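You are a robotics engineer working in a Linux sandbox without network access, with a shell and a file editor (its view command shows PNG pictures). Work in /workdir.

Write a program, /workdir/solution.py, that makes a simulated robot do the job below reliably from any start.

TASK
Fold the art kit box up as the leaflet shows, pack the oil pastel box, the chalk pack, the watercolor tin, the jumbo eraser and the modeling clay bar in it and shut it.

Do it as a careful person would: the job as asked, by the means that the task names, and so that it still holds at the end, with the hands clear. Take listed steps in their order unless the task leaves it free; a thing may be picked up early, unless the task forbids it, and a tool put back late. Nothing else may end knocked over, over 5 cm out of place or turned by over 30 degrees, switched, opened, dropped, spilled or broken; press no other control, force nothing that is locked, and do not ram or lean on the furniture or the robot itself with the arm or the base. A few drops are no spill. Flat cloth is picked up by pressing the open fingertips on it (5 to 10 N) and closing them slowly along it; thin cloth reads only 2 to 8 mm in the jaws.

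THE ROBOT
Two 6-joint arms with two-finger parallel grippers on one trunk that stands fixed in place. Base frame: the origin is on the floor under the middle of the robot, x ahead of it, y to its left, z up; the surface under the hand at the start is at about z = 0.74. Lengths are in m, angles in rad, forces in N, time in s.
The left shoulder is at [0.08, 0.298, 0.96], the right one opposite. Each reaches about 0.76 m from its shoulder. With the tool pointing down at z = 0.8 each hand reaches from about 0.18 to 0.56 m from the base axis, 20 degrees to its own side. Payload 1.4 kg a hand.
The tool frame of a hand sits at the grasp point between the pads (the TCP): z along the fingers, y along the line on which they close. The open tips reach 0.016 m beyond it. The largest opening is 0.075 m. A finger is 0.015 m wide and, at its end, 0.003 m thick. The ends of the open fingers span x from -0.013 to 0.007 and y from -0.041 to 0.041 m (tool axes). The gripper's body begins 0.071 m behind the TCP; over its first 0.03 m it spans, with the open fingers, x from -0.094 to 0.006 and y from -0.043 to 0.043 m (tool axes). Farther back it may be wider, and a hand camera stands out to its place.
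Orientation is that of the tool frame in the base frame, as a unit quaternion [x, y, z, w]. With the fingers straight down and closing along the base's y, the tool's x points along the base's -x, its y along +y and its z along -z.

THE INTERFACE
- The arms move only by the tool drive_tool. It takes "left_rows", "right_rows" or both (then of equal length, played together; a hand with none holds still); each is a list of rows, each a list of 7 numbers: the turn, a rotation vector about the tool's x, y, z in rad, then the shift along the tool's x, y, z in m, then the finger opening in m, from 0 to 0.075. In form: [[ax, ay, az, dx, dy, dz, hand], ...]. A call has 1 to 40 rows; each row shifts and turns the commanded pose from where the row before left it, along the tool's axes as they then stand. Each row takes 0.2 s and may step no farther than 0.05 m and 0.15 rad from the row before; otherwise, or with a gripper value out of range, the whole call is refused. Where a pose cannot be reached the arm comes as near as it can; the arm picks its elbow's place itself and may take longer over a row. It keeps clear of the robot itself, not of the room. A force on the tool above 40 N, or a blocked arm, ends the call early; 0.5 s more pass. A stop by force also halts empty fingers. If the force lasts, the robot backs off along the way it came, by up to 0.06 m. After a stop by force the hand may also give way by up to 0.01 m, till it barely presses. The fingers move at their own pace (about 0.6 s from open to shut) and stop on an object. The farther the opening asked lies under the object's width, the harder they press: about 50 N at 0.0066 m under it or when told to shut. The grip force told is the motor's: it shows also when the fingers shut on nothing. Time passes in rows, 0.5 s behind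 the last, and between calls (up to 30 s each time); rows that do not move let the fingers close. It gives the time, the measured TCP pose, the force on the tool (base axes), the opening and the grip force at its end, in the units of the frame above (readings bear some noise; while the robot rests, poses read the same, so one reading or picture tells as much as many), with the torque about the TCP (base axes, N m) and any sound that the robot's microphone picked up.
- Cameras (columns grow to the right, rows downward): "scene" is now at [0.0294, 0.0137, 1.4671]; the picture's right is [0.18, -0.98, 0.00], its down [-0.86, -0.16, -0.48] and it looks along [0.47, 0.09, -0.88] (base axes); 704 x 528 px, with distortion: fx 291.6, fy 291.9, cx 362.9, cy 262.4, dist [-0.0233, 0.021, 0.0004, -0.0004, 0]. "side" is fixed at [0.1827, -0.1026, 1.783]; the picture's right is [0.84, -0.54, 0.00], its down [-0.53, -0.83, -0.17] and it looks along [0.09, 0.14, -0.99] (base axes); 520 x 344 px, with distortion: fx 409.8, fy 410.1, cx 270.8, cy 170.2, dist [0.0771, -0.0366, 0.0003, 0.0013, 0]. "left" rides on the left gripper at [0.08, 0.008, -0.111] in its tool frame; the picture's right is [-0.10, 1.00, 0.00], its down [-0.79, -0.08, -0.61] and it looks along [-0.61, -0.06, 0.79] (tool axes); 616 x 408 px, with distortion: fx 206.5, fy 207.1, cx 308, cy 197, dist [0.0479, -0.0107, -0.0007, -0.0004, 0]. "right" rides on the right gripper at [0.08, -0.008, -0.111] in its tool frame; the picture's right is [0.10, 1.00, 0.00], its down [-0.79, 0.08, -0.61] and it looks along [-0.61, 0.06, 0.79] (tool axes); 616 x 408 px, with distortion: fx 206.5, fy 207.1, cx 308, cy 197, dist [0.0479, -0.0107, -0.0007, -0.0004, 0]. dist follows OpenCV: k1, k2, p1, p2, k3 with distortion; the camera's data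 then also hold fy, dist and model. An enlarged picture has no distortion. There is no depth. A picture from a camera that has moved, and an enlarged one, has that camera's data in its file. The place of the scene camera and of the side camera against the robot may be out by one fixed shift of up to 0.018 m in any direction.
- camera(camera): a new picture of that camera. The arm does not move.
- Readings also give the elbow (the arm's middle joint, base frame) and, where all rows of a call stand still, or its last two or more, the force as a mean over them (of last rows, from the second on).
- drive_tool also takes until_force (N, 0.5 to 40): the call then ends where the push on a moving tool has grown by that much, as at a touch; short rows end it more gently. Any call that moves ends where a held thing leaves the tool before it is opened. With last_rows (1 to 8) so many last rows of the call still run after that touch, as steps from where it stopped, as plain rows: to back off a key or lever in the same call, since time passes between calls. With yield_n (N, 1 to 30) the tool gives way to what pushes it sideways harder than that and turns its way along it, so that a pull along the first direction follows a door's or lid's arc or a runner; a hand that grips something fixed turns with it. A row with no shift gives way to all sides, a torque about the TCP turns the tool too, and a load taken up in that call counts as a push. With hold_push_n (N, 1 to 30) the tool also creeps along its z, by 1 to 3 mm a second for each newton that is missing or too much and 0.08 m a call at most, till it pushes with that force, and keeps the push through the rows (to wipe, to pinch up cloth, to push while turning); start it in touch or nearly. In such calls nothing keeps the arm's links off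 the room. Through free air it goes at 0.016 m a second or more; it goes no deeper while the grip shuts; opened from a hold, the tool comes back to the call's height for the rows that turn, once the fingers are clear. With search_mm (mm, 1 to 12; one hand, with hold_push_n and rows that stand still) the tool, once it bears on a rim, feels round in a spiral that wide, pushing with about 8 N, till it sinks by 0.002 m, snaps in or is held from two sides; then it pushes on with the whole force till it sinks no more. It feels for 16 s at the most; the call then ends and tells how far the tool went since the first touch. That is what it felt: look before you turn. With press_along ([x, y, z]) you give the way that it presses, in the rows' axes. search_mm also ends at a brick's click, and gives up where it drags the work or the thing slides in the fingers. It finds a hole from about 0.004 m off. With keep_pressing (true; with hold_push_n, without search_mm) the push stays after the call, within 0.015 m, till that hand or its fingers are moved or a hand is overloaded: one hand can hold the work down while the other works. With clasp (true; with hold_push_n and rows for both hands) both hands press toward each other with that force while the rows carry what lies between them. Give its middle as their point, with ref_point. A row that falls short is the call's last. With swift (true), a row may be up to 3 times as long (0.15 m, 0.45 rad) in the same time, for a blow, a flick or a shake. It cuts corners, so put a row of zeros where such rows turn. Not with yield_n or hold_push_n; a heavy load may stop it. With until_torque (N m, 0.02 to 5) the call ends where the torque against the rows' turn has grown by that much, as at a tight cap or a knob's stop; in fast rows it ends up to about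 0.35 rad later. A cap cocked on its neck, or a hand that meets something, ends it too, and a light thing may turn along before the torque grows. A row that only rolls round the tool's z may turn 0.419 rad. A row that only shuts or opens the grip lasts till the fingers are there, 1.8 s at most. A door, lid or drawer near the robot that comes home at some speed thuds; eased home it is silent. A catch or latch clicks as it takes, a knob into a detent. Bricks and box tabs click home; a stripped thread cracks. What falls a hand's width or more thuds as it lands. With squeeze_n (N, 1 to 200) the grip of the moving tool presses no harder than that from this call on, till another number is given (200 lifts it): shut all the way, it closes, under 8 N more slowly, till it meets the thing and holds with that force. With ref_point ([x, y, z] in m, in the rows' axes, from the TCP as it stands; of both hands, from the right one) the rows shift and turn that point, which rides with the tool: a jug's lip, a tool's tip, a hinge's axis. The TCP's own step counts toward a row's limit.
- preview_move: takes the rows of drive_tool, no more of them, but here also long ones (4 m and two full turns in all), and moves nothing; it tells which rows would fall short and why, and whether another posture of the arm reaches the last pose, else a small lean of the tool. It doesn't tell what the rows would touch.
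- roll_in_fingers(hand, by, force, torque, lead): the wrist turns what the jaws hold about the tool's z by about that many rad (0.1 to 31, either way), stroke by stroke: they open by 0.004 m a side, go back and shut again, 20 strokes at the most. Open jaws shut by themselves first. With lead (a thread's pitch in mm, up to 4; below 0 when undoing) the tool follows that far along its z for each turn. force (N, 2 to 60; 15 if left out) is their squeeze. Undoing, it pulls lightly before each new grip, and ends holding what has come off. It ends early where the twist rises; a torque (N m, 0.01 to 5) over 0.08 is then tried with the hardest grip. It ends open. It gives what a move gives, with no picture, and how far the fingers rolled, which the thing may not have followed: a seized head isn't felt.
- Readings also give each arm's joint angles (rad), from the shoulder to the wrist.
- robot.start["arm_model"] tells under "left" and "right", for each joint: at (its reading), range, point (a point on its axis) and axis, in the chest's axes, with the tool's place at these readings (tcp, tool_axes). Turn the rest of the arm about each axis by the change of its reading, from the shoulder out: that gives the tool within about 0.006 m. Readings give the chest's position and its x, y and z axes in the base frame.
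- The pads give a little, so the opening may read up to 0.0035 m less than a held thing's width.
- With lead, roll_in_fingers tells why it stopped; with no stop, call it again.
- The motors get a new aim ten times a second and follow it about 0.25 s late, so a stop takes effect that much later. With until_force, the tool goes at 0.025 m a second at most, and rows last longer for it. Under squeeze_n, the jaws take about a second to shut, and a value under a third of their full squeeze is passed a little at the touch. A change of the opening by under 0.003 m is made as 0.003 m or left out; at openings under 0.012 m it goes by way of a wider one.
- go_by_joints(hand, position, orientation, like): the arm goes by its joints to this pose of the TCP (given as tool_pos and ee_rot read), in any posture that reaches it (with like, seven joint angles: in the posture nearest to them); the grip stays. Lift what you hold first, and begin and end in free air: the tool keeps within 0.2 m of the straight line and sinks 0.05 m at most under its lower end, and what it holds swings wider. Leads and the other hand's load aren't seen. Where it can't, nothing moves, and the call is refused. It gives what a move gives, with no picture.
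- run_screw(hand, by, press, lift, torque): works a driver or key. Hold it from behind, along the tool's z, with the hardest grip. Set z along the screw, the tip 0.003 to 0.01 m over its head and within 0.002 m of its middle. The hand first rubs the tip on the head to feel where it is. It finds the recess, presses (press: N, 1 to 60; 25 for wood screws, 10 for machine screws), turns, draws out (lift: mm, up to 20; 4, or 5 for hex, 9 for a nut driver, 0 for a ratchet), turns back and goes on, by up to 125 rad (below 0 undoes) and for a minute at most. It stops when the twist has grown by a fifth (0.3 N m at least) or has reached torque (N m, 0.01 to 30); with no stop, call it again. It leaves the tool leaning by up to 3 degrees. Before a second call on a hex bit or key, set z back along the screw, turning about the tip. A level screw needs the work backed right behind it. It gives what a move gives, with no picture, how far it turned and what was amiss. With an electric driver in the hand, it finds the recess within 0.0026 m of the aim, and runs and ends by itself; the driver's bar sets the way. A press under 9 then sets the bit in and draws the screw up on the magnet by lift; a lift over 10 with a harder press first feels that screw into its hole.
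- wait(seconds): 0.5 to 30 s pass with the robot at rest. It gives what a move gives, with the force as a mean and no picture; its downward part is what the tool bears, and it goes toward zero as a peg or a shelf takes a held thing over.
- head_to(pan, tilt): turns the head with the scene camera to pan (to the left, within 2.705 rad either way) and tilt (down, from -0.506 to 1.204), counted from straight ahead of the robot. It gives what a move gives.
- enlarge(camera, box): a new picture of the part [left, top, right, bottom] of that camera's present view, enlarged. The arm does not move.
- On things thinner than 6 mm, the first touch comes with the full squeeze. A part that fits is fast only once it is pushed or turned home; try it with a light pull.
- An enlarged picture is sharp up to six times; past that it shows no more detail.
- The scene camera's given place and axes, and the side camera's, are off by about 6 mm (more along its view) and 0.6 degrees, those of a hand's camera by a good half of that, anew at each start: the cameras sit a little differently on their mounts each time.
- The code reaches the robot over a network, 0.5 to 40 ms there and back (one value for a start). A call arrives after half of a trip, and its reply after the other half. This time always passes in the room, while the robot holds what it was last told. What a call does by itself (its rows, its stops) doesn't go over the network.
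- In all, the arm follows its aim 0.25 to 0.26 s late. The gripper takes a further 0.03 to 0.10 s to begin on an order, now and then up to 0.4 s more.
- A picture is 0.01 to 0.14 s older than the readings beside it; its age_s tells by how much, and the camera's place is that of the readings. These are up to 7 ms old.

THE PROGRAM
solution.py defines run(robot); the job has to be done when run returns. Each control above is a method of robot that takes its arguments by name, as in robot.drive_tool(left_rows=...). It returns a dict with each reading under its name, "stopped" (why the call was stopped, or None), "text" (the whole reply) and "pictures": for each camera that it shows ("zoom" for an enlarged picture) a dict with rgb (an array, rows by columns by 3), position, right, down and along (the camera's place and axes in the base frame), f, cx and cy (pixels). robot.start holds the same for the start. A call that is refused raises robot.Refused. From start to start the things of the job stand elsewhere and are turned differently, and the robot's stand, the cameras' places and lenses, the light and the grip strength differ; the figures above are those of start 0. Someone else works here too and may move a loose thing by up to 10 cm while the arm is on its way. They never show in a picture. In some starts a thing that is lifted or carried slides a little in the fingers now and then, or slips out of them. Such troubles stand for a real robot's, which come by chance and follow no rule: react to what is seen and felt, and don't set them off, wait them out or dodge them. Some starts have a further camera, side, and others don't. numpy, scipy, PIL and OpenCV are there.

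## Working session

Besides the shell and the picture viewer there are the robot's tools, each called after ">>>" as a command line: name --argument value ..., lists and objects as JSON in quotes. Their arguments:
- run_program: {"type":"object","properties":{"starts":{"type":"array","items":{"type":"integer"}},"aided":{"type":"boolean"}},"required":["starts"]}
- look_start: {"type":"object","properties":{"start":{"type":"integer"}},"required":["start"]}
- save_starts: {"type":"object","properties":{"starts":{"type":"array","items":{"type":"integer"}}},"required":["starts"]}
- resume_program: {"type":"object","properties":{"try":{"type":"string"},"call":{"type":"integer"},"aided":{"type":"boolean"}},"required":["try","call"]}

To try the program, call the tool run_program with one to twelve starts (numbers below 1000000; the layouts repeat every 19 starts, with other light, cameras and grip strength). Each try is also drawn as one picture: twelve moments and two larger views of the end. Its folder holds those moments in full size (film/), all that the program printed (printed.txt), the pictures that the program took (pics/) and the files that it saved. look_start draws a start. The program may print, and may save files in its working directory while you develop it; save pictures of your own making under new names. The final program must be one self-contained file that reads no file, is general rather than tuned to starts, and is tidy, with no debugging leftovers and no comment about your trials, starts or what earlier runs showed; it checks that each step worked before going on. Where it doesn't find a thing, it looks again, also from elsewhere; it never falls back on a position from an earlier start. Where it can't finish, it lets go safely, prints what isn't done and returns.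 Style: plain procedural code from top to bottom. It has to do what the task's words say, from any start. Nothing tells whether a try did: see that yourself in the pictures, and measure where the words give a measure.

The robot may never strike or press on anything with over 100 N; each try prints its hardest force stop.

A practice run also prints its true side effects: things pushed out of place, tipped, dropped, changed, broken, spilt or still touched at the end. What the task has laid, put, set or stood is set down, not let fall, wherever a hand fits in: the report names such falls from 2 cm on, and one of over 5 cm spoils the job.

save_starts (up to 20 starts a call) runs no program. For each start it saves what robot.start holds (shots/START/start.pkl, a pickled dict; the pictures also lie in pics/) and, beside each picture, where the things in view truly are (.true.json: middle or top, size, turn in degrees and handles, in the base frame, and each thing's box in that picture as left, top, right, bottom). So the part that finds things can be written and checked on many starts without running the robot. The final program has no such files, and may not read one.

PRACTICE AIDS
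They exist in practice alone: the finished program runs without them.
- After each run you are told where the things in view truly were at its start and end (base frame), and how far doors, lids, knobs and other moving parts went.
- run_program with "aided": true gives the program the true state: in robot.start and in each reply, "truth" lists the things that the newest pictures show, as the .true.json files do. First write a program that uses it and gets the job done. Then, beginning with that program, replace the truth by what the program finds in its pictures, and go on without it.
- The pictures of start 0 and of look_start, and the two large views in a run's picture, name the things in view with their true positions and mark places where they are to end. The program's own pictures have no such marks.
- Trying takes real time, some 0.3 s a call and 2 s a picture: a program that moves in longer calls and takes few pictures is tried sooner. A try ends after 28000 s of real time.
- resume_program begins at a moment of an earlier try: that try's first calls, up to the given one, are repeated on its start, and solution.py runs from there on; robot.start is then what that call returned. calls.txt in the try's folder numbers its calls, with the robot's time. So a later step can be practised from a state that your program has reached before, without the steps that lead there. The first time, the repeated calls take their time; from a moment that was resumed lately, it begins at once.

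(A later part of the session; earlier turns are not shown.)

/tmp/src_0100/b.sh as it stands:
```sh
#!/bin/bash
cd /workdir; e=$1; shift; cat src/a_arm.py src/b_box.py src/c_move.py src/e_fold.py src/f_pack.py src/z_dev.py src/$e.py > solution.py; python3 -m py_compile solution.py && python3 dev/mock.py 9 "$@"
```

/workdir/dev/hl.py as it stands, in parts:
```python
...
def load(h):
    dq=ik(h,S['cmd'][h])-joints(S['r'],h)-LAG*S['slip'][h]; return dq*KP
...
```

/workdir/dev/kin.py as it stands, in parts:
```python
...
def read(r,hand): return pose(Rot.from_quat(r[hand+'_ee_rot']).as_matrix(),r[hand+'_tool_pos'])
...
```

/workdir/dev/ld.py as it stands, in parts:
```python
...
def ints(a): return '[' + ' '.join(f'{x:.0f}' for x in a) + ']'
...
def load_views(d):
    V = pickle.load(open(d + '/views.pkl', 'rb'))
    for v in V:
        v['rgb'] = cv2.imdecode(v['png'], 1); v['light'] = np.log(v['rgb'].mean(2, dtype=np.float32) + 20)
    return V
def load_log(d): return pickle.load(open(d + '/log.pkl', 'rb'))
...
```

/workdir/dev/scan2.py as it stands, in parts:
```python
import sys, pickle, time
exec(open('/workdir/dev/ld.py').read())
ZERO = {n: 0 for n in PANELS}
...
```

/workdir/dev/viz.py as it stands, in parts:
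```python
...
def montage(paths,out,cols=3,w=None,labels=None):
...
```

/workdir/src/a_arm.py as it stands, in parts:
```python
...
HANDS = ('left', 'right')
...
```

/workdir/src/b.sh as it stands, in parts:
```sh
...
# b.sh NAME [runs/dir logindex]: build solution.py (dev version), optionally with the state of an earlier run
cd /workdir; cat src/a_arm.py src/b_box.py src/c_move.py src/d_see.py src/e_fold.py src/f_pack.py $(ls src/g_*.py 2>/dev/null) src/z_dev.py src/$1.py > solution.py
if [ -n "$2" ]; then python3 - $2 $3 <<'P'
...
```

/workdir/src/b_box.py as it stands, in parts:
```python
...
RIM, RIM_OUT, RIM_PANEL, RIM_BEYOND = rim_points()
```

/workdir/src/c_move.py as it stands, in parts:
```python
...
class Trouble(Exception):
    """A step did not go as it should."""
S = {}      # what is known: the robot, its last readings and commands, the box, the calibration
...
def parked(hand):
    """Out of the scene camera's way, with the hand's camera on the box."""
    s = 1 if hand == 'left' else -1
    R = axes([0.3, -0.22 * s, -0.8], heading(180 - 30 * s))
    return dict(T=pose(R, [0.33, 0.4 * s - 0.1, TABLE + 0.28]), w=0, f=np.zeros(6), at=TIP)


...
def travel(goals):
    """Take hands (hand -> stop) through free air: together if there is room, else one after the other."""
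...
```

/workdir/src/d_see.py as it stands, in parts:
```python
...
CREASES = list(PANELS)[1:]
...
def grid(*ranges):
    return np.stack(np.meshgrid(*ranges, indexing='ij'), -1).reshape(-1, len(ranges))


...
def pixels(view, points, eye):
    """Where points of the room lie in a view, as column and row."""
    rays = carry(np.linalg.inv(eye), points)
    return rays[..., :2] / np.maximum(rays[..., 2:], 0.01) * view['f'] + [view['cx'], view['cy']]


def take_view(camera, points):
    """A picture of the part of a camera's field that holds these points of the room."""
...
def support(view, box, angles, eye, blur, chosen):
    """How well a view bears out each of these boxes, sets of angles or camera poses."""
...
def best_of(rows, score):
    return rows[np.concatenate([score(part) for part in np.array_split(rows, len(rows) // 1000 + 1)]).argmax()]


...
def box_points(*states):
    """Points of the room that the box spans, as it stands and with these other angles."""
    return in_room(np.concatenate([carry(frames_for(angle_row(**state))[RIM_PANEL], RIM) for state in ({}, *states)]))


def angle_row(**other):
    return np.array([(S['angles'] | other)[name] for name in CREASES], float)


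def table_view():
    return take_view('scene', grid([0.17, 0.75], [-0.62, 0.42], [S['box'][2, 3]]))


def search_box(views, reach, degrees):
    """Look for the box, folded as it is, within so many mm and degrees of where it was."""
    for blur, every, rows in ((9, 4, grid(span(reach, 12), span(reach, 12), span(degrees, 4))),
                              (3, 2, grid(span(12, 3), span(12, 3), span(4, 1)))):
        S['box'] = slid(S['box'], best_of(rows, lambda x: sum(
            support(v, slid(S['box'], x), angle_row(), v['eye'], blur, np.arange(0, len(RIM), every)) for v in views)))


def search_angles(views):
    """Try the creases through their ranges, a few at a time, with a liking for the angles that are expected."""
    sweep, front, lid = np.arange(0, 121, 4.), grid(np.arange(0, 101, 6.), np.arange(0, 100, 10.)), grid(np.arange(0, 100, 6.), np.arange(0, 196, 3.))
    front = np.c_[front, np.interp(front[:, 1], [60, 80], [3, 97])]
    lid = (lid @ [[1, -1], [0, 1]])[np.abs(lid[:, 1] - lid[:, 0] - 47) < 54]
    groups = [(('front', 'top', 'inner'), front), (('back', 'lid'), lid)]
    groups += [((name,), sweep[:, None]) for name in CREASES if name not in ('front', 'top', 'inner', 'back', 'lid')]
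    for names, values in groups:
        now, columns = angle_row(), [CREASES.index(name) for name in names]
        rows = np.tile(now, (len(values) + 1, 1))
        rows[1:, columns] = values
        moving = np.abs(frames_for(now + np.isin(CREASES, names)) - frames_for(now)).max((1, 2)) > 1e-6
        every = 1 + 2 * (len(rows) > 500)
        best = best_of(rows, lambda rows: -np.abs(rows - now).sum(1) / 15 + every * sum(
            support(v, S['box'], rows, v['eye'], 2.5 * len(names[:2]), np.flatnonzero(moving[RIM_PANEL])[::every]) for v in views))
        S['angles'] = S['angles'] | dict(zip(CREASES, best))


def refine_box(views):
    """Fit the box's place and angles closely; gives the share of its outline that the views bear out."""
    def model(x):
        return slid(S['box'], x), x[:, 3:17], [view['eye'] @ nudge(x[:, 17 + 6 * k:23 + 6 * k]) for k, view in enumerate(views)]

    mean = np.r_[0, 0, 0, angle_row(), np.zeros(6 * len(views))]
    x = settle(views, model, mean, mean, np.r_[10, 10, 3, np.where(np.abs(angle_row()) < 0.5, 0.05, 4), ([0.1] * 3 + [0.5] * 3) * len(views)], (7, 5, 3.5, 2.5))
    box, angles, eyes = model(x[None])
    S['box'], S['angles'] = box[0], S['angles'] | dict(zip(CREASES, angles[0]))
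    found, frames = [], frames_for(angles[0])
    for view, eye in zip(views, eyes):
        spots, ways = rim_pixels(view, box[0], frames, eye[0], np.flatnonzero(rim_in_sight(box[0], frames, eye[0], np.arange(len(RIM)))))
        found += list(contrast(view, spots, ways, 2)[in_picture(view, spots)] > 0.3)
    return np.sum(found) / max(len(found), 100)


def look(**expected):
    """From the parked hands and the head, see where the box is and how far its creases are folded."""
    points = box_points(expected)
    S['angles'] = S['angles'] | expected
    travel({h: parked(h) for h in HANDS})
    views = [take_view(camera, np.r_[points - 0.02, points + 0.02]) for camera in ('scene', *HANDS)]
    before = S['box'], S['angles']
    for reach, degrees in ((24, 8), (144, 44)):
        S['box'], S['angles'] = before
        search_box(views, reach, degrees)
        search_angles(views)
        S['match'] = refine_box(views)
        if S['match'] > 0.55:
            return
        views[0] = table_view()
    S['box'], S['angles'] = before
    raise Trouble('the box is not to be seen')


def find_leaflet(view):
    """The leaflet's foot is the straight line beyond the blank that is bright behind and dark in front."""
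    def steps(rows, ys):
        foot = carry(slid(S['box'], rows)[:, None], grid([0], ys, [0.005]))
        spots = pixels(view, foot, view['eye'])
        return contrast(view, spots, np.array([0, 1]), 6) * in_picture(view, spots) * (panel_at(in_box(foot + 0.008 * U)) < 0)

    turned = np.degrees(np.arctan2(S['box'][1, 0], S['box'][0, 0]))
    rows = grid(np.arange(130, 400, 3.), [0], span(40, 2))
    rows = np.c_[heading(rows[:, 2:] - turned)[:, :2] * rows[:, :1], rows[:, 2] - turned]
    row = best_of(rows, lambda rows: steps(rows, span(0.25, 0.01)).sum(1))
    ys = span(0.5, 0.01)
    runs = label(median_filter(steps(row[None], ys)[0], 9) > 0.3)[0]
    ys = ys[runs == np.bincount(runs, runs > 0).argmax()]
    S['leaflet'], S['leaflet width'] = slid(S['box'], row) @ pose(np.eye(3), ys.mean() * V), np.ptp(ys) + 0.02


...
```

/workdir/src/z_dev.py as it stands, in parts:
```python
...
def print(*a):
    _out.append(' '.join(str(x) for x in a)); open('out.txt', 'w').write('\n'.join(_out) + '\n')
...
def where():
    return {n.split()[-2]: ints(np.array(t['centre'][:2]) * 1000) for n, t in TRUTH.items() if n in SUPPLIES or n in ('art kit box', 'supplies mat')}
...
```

```bash
cd /workdir; python3 - <<'E'
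def sub(f,a,b,n=1):
    s=open(f).read(); assert s.count(a)>=1,(f,a); open(f,'w').write(s.replace(a,b) if n==0 else s.replace(a,b,n))
def cut(f,a,b,new): s=open(f).read(); i=s.index(a); j=s.index(b,i); open(f,'w').write(s[:i]+new+s[j:])
d='src/d_see.py'
cut(d,'def search_angles','def refine_box','''def search_angles(views, names):
    """Try these creases through their ranges, a few at a time, with a liking for the angles that are expected."""
    front, lid = grid(np.arange(0, 101, 5.), np.arange(0, 100, 10.)), grid(np.arange(0, 100, 6.), np.arange(0, 196, 3.))
    groups = {('front', 'top', 'inner'): np.c_[front, np.interp(front[:, 1], [60, 80], [2, 97])],
              ('back', 'lid'): (lid @ [[1, -1], [0, 1]])[np.abs(lid[:, 1] - lid[:, 0] - 47) < 54]}
    groups |= {(name,): grid(np.arange(-44, 112, 4.)) for name in CREASES if not any(name in group for group in groups)}
    for group in [group for group in groups if set(group) & set(names)]:
        now = angle_row()
        rows = np.tile(now, (len(groups[group]) + 1, 1))
        rows[1:, [CREASES.index(name) for name in group]] = groups[group]
        every = 1 + int(np.log10(len(rows)) - 1)
        best = best_of(rows, lambda rows: -np.abs(rows - now).sum(1) / 10 + every * sum(
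            support(v, S['box'], rows, v['eye'], 1 + 1.5 * every, np.arange(0, len(RIM), every)) for v in views))
        S['angles'] = S['angles'] | dict(zip(CREASES, best))


''')
sub(d,'def refine_box(views):','def refine_box(views, names):')
sub(d,"np.where(np.abs(angle_row()) < 0.5, 0.05, 4)","np.where(np.isin(CREASES, names), 4, np.where(np.abs(angle_row()) < 0.5, 0.05, 1))")
cut(d,'def look(','def find_leaflet','''def locate(views, names, reach, degrees):
    search_box(views, reach, degrees)
    search_angles(views, names)
    S['match'] = refine_box(views, names)
    return S['match'] > 0.7


def look(names=(), expected={}):
    """From the parked hands and the head, see where the box is and how far these creases are folded."""
    points = box_points(expected)
    travel({h: parked(h) for h in HANDS})
    before = S['box'], S['angles'] | expected
    views = [take_view(camera, np.r_[points - 0.02, points + 0.02]) for camera in ('scene', *HANDS)]
    S['box'], S['angles'] = before
    if not locate(views, names, 24, 8):
        S['box'], S['angles'] = before
        if not locate([table_view(), *views[1:]], CREASES, 144, 44):
            S['box'], S['angles'] = before
            raise Trouble('the box is not to be seen')


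''')
E
cat > dev/looks.py <<'E'
"""replay the looks of some runs offline"""
exec(open('/workdir/dev/ld.py').read())
for d in sys.argv[1:]:
    L=load_log(d); W=load_views(d); K=pickle.load(open(d+'/looks.pkl','rb')); S.update(L[-1]['S']); print(d)
    for i,k in enumerate(K):
        e=dict(k['expected']); 
        for s in ('far','near'):
            if e.get(s)==86: e|={s+' front':-28,s+' back':-28}
        S['box']=k['oldbox']; S['angles']=k['old']|e; names=k.get('names') or list(e)
        t=time.time(); ok=locate(W[k['views'][0]:k['views'][0]+3],names,24,8); T=k['true']
        d_=np.linalg.inv(k['gauge']@k['truebox'])@S['box']
        print(i,f"m{S['match']:.2f} {time.time()-t:.1f}s",' '.join(f"{n.replace(' ','_')}={a:.0f}({T[n]:.0f})" for n,a in S['angles'].items() if n!='floor' and (n in e or abs(a-T[n])>5)),'err',ints(d_[:2,3]*1000),round(np.degrees(d_[1,0]),1))
E
python3 dev/looks.py runs/083_start9 runs/083_start24
cat > /tmp/t2.py <<'E'
exec(open('/workdir/dev/ld.py').read())
ims=[]
for d in ('runs/083_start9','runs/083_start24'):
    L=load_log(d); W=load_views(d); S.update(L[-1]['S']); v=[v for v in W if v['log']==47][0]
    hsv=cv2.cvtColor((v['rgb']/S['white']['scene']).astype(np.float32),cv2.COLOR_RGB2HSV)
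    m=((hsv[...,0]>205)&(hsv[...,0]<240)&(hsv[...,1]>0.36)&(hsv[...,1]*hsv[...,2]>18))
    p=pixels(v,np.array([0.36,0.2,0.75]),v['eye']).astype(int); sl=np.s_[p[1]-100:p[1]+100,p[0]-100:p[0]+100]
    ims+=[cv2.resize(v['rgb'][sl],None,fx=2,fy=2),cv2.resize(np.dstack([m[sl]]*3).astype(np.uint8)*255,None,fx=2,fy=2)]
montage(ims,'/tmp/m.png',cols=4)
E
python3 /tmp/t2.py
```

```text
runs/083_start9
0 m1.00 0.5s far=13(13) err [0 1] -0.1
1 m0.99 0.7s far=82(82) far_front=-20(-20) far_back=-20(-20) err [0 1] -0.1
2 m0.99 0.5s near=14(14) err [0 0] -0.3
3 m0.96 0.7s near=85(84) near_front=-35(-35) near_back=-35(-35) err [0 0] -0.1
4 m0.93 0.5s far_front=99(82) err [0 0] -0.6
5 m0.96 0.5s near_back=83(84) err [0 1] -0.7
6 m0.98 0.5s near_front=83(80) err [1 0] -0.5
7 m0.98 0.4s far_back=83(83) err [0 0] -0.6
8 m0.98 0.7s front=6(7) top=-1(-0) inner=1(-0) err [1 -0] -0.6
9 m0.94 0.7s front=27(36) top=17(1) inner=-1(1) err [1 -1] -0.7
10 m0.97 0.7s front=34(38) top=14(1) inner=-4(1) err [1 -1] -0.7
11 m0.95 0.7s front=38(40) top=7(1) inner=-1(1) err [0 -1] -0.6
12 m0.94 0.7s front=41(42) top=6(1) inner=-2(1) err [1 -1] -0.6
13 m0.94 0.7s front=41(42) top=6(1) inner=-2(1) near_front=88(80) err [1 -1] -0.6
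14 m0.92 0.7s front=41(43) top=6(1) inner=-2(1) near_front=88(80) err [1 -1] -0.6
15 m0.96 0.7s front=41(43) top=12(1) inner=-6(1) near_front=88(80) err [1 -1] -0.7
16 m0.95 0.7s front=41(44) top=12(1) inner=-6(1) near_front=88(80) near_back=79(84) err [1 -1] -0.6
runs/083_start24
0 m1.00 0.5s far=15(16) err [1 1] 0.0
1 m0.99 0.7s far=82(83) far_front=-24(-23) far_back=-23(-23) err [1 1] 0.0
2 m0.99 0.4s  err [0 2] -0.2
3 m0.98 0.5s near=11(11) err [1 1] -0.3
4 m0.97 0.8s near=83(84) near_front=-33(-34) near_back=-33(-34) err [0 1] -0.4
5 m0.97 0.5s far_front=99(83) err [0 2] -0.4
6 m0.96 0.5s near_back=83(87) err [-1 1] -0.5
7 m0.97 0.5s far_front=95(83) near_front=83(83) err [-1 1] -0.4
8 m0.97 0.4s far_back=82(83) near_front=71(83) err [1 1] -0.5
9 m0.97 0.6s front=0(1) top=-2(-0) inner=-0(-1) far_front=95(83) near_front=72(83) err [1 1] -0.4
10 m0.97 0.6s front=-0(1) top=-2(-1) inner=-0(-0) far_front=95(83) err [0 1] -0.5
11 m0.97 0.6s front=1(2) top=-2(-1) inner=-0(-1) near_back=82(87) err [1 1] -0.5
12 m0.98 0.6s front=11(12) top=-0(1) inner=1(1) far_front=95(83) err [1 0] -0.5
13 m0.96 0.6s front=35(37) top=9(1) inner=-0(1) err [1 0] -0.5
14 m0.95 0.6s front=38(39) top=7(1) inner=-2(1) near_back=82(87) err [0 0] -0.5
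15 m0.95 0.6s front=39(41) top=7(1) inner=-1(1) near_back=82(87) err [1 1] -0.5
16 m0.95 0.6s front=40(42) top=8(1) inner=-1(1) near_back=81(87) err [1 1] -0.5
17 m0.95 0.6s front=44(43) top=-1(1) inner=2(1) near_back=80(87) err [1 1] -0.5
```

View /tmp/m.png

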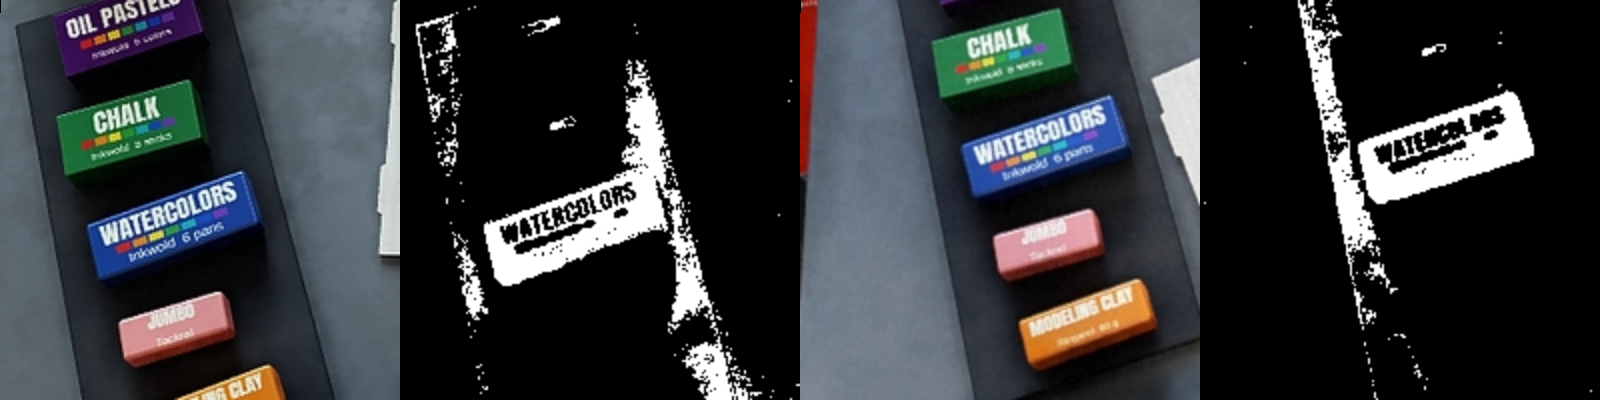

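```bash
cd /workdir/src; wc -l *.py; cat b.sh; cat a_arm.py b_box.py
```

```text
   167 a_arm.py
    97 b_box.py
   305 c_move.py
   338 d_see.py
   396 e_fold.py
   223 f_pack.py
    75 g_main.py
     5 x1.py
     5 x2.py
    32 x3.py
    36 x4.py
    12 x5.py
     5 x6.py
    33 x7.py
     4 x8.py
   116 z_dev.py
  1849 total
#!/bin/bash
# b.sh NAME [runs/dir logindex]: build solution.py (dev version), optionally with the state of an earlier run
cd /workdir; cat src/a_arm.py src/b_box.py src/c_move.py src/d_see.py src/e_fold.py src/f_pack.py $(ls src/g_*.py 2>/dev/null) src/z_dev.py src/$1.py > solution.py
if [ -n "$2" ]; then python3 - $2 $3 <<'P'
import sys, pickle, base64, zlib
e = pickle.load(open(sys.argv[1] + '/log.pkl', 'rb'))[int(sys.argv[2])]
s = open('solution.py').read().replace('RESUME = None', 'RESUME = ' + repr(base64.b64encode(zlib.compress(pickle.dumps((e['S'], e['TRUE']))))))
open('solution.py', 'w').write(s)
P
python3 dev/at.py $2 $3; fi
python3 -m pyflakes solution.py 2>/dev/null | grep -v redefinition; python3 -m py_compile solution.py
import re
from contextlib import suppress

import cv2
import numpy as np
from scipy.ndimage import label, map_coordinates, median_filter
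from scipy.spatial import cKDTree
from scipy.spatial.distance import cdist
from scipy.spatial.transform import Rotation

# ---------------------------------------------------------------- the arms

HANDS = ('left', 'right')
OTHER = {'left': 'right', 'right': 'left'}
SIGN = {'left': np.array([-1, 1, 1, 1, -1, -1.]), 'right': np.ones(6)}
ROOT = {'left': np.array([0.06, 0.3, 0.96]), 'right': np.array([0.06, -0.3, 0.96])}
LOW = np.array([-2.583, -1.536, 0.035, -1.536, 0.035, -2.059])
HIGH = np.array([3.019, 2.059, 3.054, 1.536, 3.107, 2.059])
WRIST_TO_TCP = np.array([0.044, 0, 0.1663])
STIFFNESS = np.array([80, 80, 80, 10, 10.5, 10])            # of the joints' drives, N m / rad
FLEX = np.radians([0.05, 0.05, 0.06, 0.4, 0.4, 0.4])        # give beyond the encoders, rad / N m
SAG = np.radians([0, 0.1, 0.1, 0.5, 0, 0])                  # the same under the arm's own weight
LAG = np.radians([0.32, 0.8, 0.55, 0.45, 0.45, 0.42])       # by which friction holds a joint back
TIP = np.array([0.001, 0, 0.016])                           # end of the shut fingers, tool axes
TABLE = 0.74
U, V, Z = np.eye(3)

# Balls that fill an arm: link (0 tool, 1 wrist, 2 forearm, 3 upper arm), middle and radius in mm, and
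# 1 if there is a mirrored twin, 2 if both ride on the fingers.
BALLS = np.array([
    (0, 4, 4, 14, 5, 2), (0, 3, 2, -15, 6, 2), (0, 6, 6, -35, 9, 2), (0, -33, -1, -32, 11, 2),
    (0, -99, 7, -65, 6, 2), (0, 8, 19, -59, 5, 2), (0, -91, 44, -70, 7, 1), (0, -45, 51, -70, 10, 1),
    (0, 0, 46, -67, 5, 1), (0, -44, 0, -100, 26, 0), (0, -46, 0, -159, 36, 0), (0, 92, 0, -122, 17, 0),
    (0, 52, 0, -113, 15, 0), (1, -2, 0, 14, 53, 0), (1, 14, 0, 68, 29, 0), (1, -74, 0, 85, 30, 0),
    (1, -68, 0, 53, 36, 0), (1, -84, 19, 79, 18, 1), (1, -40, 17, 99, 18, 1), (1, -39, 14, 23, 22, 1),
    (2, -68, 18, 228, 35, 1), (2, -58, 0, 180, 40, 0), (2, -60, 0, 120, 37, 0), (2, -58, 0, 60, 40, 0),
    (2, -40, 0, 5, 48, 0), (2, -2, 0, 6, 66, 0), (3, 0, 0, 170, 48, 0), (3, 0, 0, 90, 48, 0)], float)
MIRROR = np.r_[np.ones(len(BALLS)), -np.ones((BALLS[:, 5] > 0).sum())]
BALLS = np.r_[BALLS, BALLS[BALLS[:, 5] > 0]]
RADII = BALLS[:, 4] / 1000


def turn(axis, angle):
    """Rotation matrices about a coordinate axis (0, 1 or 2)."""
    c, s = np.cos(angle), np.sin(angle)
    i, j = (axis + 1) % 3, (axis + 2) % 3
    R = np.zeros(np.shape(angle) + (3, 3))
    R[..., axis, axis] = 1
    R[..., i, i] = R[..., j, j] = c
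    R[..., i, j], R[..., j, i] = -s, s
    return R


def pose(R, p):
    T = np.zeros(np.broadcast_shapes(np.shape(R)[:-2], np.shape(p)[:-1]) + (4, 4))
    T[..., :3, :3], T[..., :3, 3], T[..., 3, 3] = R, p, 1
    return T


def carry(T, p):
    """Points p, given in the frame T, in the frame that T is given in."""
    return (T[..., :3, :3] @ np.asarray(p, float)[..., None])[..., 0] + T[..., :3, 3]


def unit(v):
    return np.asarray(v, float) / np.linalg.norm(v, axis=-1, keepdims=True)


def swing(degrees, start, toward=Z):
    """The direction `start`, turned by so many degrees toward another, square to it."""
    a = np.radians(degrees)
    return np.cos(a) * np.asarray(start, float) + np.sin(a) * np.asarray(toward, float)


def heading(degrees):
    return swing(degrees, U, V)


def axes(z, x):
    """Tool axes with the fingers along z and x as near to the given one as can be."""
    z = unit(z)
    y = unit(np.cross(z, x))
    return np.stack([np.cross(y, z), y, np.broadcast_to(z, y.shape)], -1)


def chain(hand, q):
    """For joint angles q: a point on each joint's axis, the axes, and the tool's pose."""
    a = q * SIGN[hand]
    R1 = turn(2, a[..., 0])
    R2 = R1 @ turn(1, a[..., 1])
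    R3 = R2 @ turn(1, a[..., 2])
    R4 = R3 @ turn(1, a[..., 3])
    R5 = R4 @ turn(0, SIGN[hand][4] * (q[..., 4] - np.pi / 2))
    R6 = R5 @ turn(2, a[..., 5])
    shoulder = ROOT[hand] + R1 @ [0.02, 0, 0]
    elbow = shoulder + R2 @ [0, 0, 0.264]
    bend = elbow + R3 @ [-0.06, 0, 0.245]
    wrist = bend + R4 @ [0, 0, 0.074]
    points = np.stack([ROOT[hand] + 0 * wrist, shoulder, elbow, bend, wrist, wrist], -2)
    lines = np.stack([R1[..., 2], R1[..., 1], R1[..., 1], R1[..., 1], R4[..., 0], R5[..., 2]], -2)
    return points, lines * SIGN[hand][:, None], pose(R6, wrist + R6 @ WRIST_TO_TCP)


def tool_at(hand, q):
    return chain(hand, q)[2]


def joints_for(hand, T):
    """Joint angles, elbow up, for tool poses T; the arm is straight where it cannot reach."""
    R = T[..., :3, :3]
    w = T[..., :3, 3] - R @ WRIST_TO_TCP - ROOT[hand]
    yaw = np.arctan2(w[..., 1], w[..., 0])
    M = turn(2, -yaw) @ R
    pitch = np.arctan2(M[..., 0, 2], M[..., 2, 2]) % (2 * np.pi)
    r = np.hypot(w[..., 0], w[..., 1]) - 0.02 - 0.074 * np.sin(pitch)
    z = w[..., 2] - 0.074 * np.cos(pitch)
    upper, fore = 0.264, np.hypot(0.245, 0.06)
    b = np.arccos(np.clip((r * r + z * z - upper ** 2 - fore ** 2) / (2 * upper * fore), -1, 1))
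    q2 = np.arctan2(r, z) - np.arctan2(fore * np.sin(b), upper + fore * np.cos(b))
    q3 = b + np.arctan2(0.06, 0.245)
    q = np.stack([yaw, q2, q3, pitch - q2 - q3, -np.arcsin(np.clip(M[..., 1, 2], -1, 1)),
                  np.arctan2(M[..., 1, 0], M[..., 1, 1])], -1)
    return q * SIGN[hand] + [0, 0, 0, 0, np.pi / 2, 0]


def margin(q):
    """How far (rad) the joints are from their limits and from a straight arm."""
    return np.minimum(np.minimum(q - LOW, HIGH - q).min(-1), (q[..., 2] - 0.39) / 2)


def weight_torques(hand, q):
    points, lines, T = chain(hand, q)
    middles = np.stack([(points[..., k, :] + points[..., k + 1, :]) / 2 for k in (1, 2, 3, 4)]
                       + [carry(T, [-0.044, 0, -0.09])], -2)
    masses = np.array([1.24, 0.85, 0.46, 0.35, 0.65]) * (np.arange(6)[:, None] <= np.arange(1, 6))
    moments = np.cross(middles[..., None, :, :] - points[..., None, :], -9.81 * Z)
    return np.einsum('jk,...jki,...ji->...j', masses, moments, lines)


def push_torques(hand, q, at, load):
    """Joint torques for a force at the tool point `at` and a moment (six numbers)."""
    points, lines, T = chain(hand, q)
    arms = np.cross(lines, carry(T, at)[..., None, :] - points)
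    return (np.concatenate([arms, lines], -1) * load[..., None, :]).sum(-1)


def balls(hand, q, opening):
    """Middles of the balls that fill the arm."""
    points, _, T = chain(hand, q)
    R1, pitch = turn(2, SIGN[hand][0] * q[..., 0]), np.cumsum(q[..., 1:4], -1)
    links = np.stack([T] + [pose(R1 @ turn(1, pitch[..., k - 1]), points[..., k, :]) for k in (3, 2, 1)], -3)
    c = np.broadcast_to(BALLS[:, 1:4] / 1000, q.shape[:-1] + (len(BALLS), 3)).copy()
    c[..., 1] = (c[..., 1] + (BALLS[:, 5] == 2) * np.asarray(opening)[..., None] / 2) * MIRROR
    return carry(links[..., BALLS[:, 0].astype(int), :, :], c)


def trunk_gap(c):
    """Room between an arm's balls and the robot's own stand."""
    dx, dz = c[..., 0] - 0.165, c[..., 2] - 0.872
    return (np.where((dx > 0) & (dz > 0), np.hypot(dx, dz), np.maximum(dx, dz)) - RADII).min(-1)


def arm_gap(a, b):
    """Room between each arm posture in a and all of the other arm's postures in b."""
    d = cdist(a.reshape(-1, 3), b.reshape(-1, 3)) - np.tile(RADII, len(b))
    return (d.min(1).reshape(len(a), -1) - RADII).min(1) + 0.008


# ---------------------------------------------------------------- the box
# Box frame: origin under the middle of the floor, u along the front wall and away from the robot,
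# v toward the front wall, z up. Lengths in this frame are in mm.

CARD = 3.0
SIDE_U, FRONT_V, EAR_V, WALL = 111.2, 91.6, 88.2, 53.1


def mirrored(half):
    return half + [(-u, v) for u, v in half[::-1]]


def blank():
    """Panels of the flat blank: name -> (parent, point on the crease, way out from it, outline)."""
    panels = {
        'floor': (None, (0, 0), U, mirrored([(111.2, -91.6), (111.2, 91.6)])),
        'front': ('floor', (0, 91.6), V, mirrored([(112, 91.6), (112, 144.7)])),
        'top': ('front', (0, 144.7), V, mirrored([(108.5, 144.7), (108.5, 151.1)])),
        'inner': ('top', (0, 151.1), V, mirrored([(108.3, 151.1), (105.5, 201.3), (78, 201.3), (76.5, 204.3),
                                                  (45.5, 204.3), (44, 201.3)])),
        'back': ('floor', (0, -91.6), -V, mirrored([(111, -144.8), (111, -91.6)])),
        'lid': ('back', (0, -144.8), -V, mirrored([(107, -317.5), (107, -144.8)])),
        'flap': ('lid', (0, -317.5), -V, mirrored([(90.3, -361.7), (102, -317.5)]))}
    for side, s in (('far', 1), ('near', -1)):
        wall = [(111.2, -88.2), (163.8, -88.2), (163.8, 88.2), (111.2, 88.2)]
        wing = [(107, -310), (151.5, -293), (151.5, -200), (139, -177), (127, -161), (117, -154), (107, -151)]
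        ear = [(114.5, 88.2), (162.3, 88.2), (162.3, 127), (152, 147.5), (114.5, 147.5)]
        panels[side] = ('floor', (s * 111.2, 0), s * U, [(s * u, v) for u, v in wall])
        panels[side + ' wing'] = ('lid', (s * 107, 0), s * U, [(s * u, v) for u, v in wing])
        for end, e in (('front', 1), ('back', -1)):
            panels[f'{side} {end}'] = (side, (0, e * 88.2), e * V, [(s * u, e * v) for u, v in ear])
    return panels


PANELS = blank()


def panel_frames(angles):
    """For crease angles in degrees: where each panel has gone from the flat blank, in the box frame."""
    frames = {}
    for name, (parent, point, out, _) in PANELS.items():
        R = turn(int(out[0] != 0), np.radians(angles.get(name, 0)) * (out[1] - out[0]))
        hinge = np.array([*point, CARD / 2])
        frames[name] = frames[parent] @ pose(R, hinge - R @ hinge) if parent else np.eye(4)
    return frames


def inside(outline, points):
    a = np.array(outline, float)
    b = np.roll(a, -1, 0)
    u, v = points[..., :1], points[..., 1:2]
    spans = (a[:, 1] > v) != (b[:, 1] > v)
    cut = a[:, 0] + (v - a[:, 1]) * (b[:, 0] - a[:, 0]) / (b[:, 1] - a[:, 1] + 1e-9)
    return (spans & (u < cut)).sum(-1) % 2 == 1


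def panel_points(name, step=8):
    a = np.array(PANELS[name][3], float)
    grid = np.mgrid[a[:, 0].min() + 1:a[:, 0].max():step, a[:, 1].min() + 1:a[:, 1].max():step].reshape(2, -1).T
    rim = [np.linspace(p, q, int(np.linalg.norm(q - p) / step) + 2) for p, q in zip(a, np.roll(a, -1, 0))]
    flat = np.concatenate([grid[inside(a, grid)], *rim])
    return np.c_[flat, np.full(len(flat), CARD / 2)]


PANEL_POINTS = {name: panel_points(name) for name in PANELS}



def blank_map():
    """Which panel covers each square millimetre of the flat blank, or -1."""
    grid = np.mgrid[-400:400, -400:400].transpose(1, 2, 0) + 0.5
    return np.max([np.where(inside(panel[3], grid), k, -1) for k, panel in enumerate(PANELS.values())], 0)


BLANK_MAP = blank_map()


def panel_at(points):
    cell = np.clip(points[..., :2] + 400, 0, 799).astype(int)
    return BLANK_MAP[cell[..., 0], cell[..., 1]]


def rim_points(step=5):
    """Points on the panels' outlines: place, outward direction, panel, and the panel beyond (-1 at a cut edge)."""
    rows = []
    for k, (_, _, _, outline) in enumerate(PANELS.values()):
        a = np.array(outline, float)
        for p, q in zip(a, np.roll(a, -1, 0)):
            count, out = int(np.linalg.norm(q - p) / step), unit([q[1] - p[1], p[0] - q[0]])
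            out = -out if inside(a, (p + q) / 2 + out) else out
            rows += [(*(p + (i + 0.5) / count * (q - p)), CARD / 2, *out, 0, k) for i in range(count)]
    rows = np.array(rows)
    return rows[:, :3], rows[:, 3:6], rows[:, 6].astype(int), panel_at(rows[:, :3] + 1.2 * rows[:, 3:6])


RIM, RIM_OUT, RIM_PANEL, RIM_BEYOND = rim_points()
```

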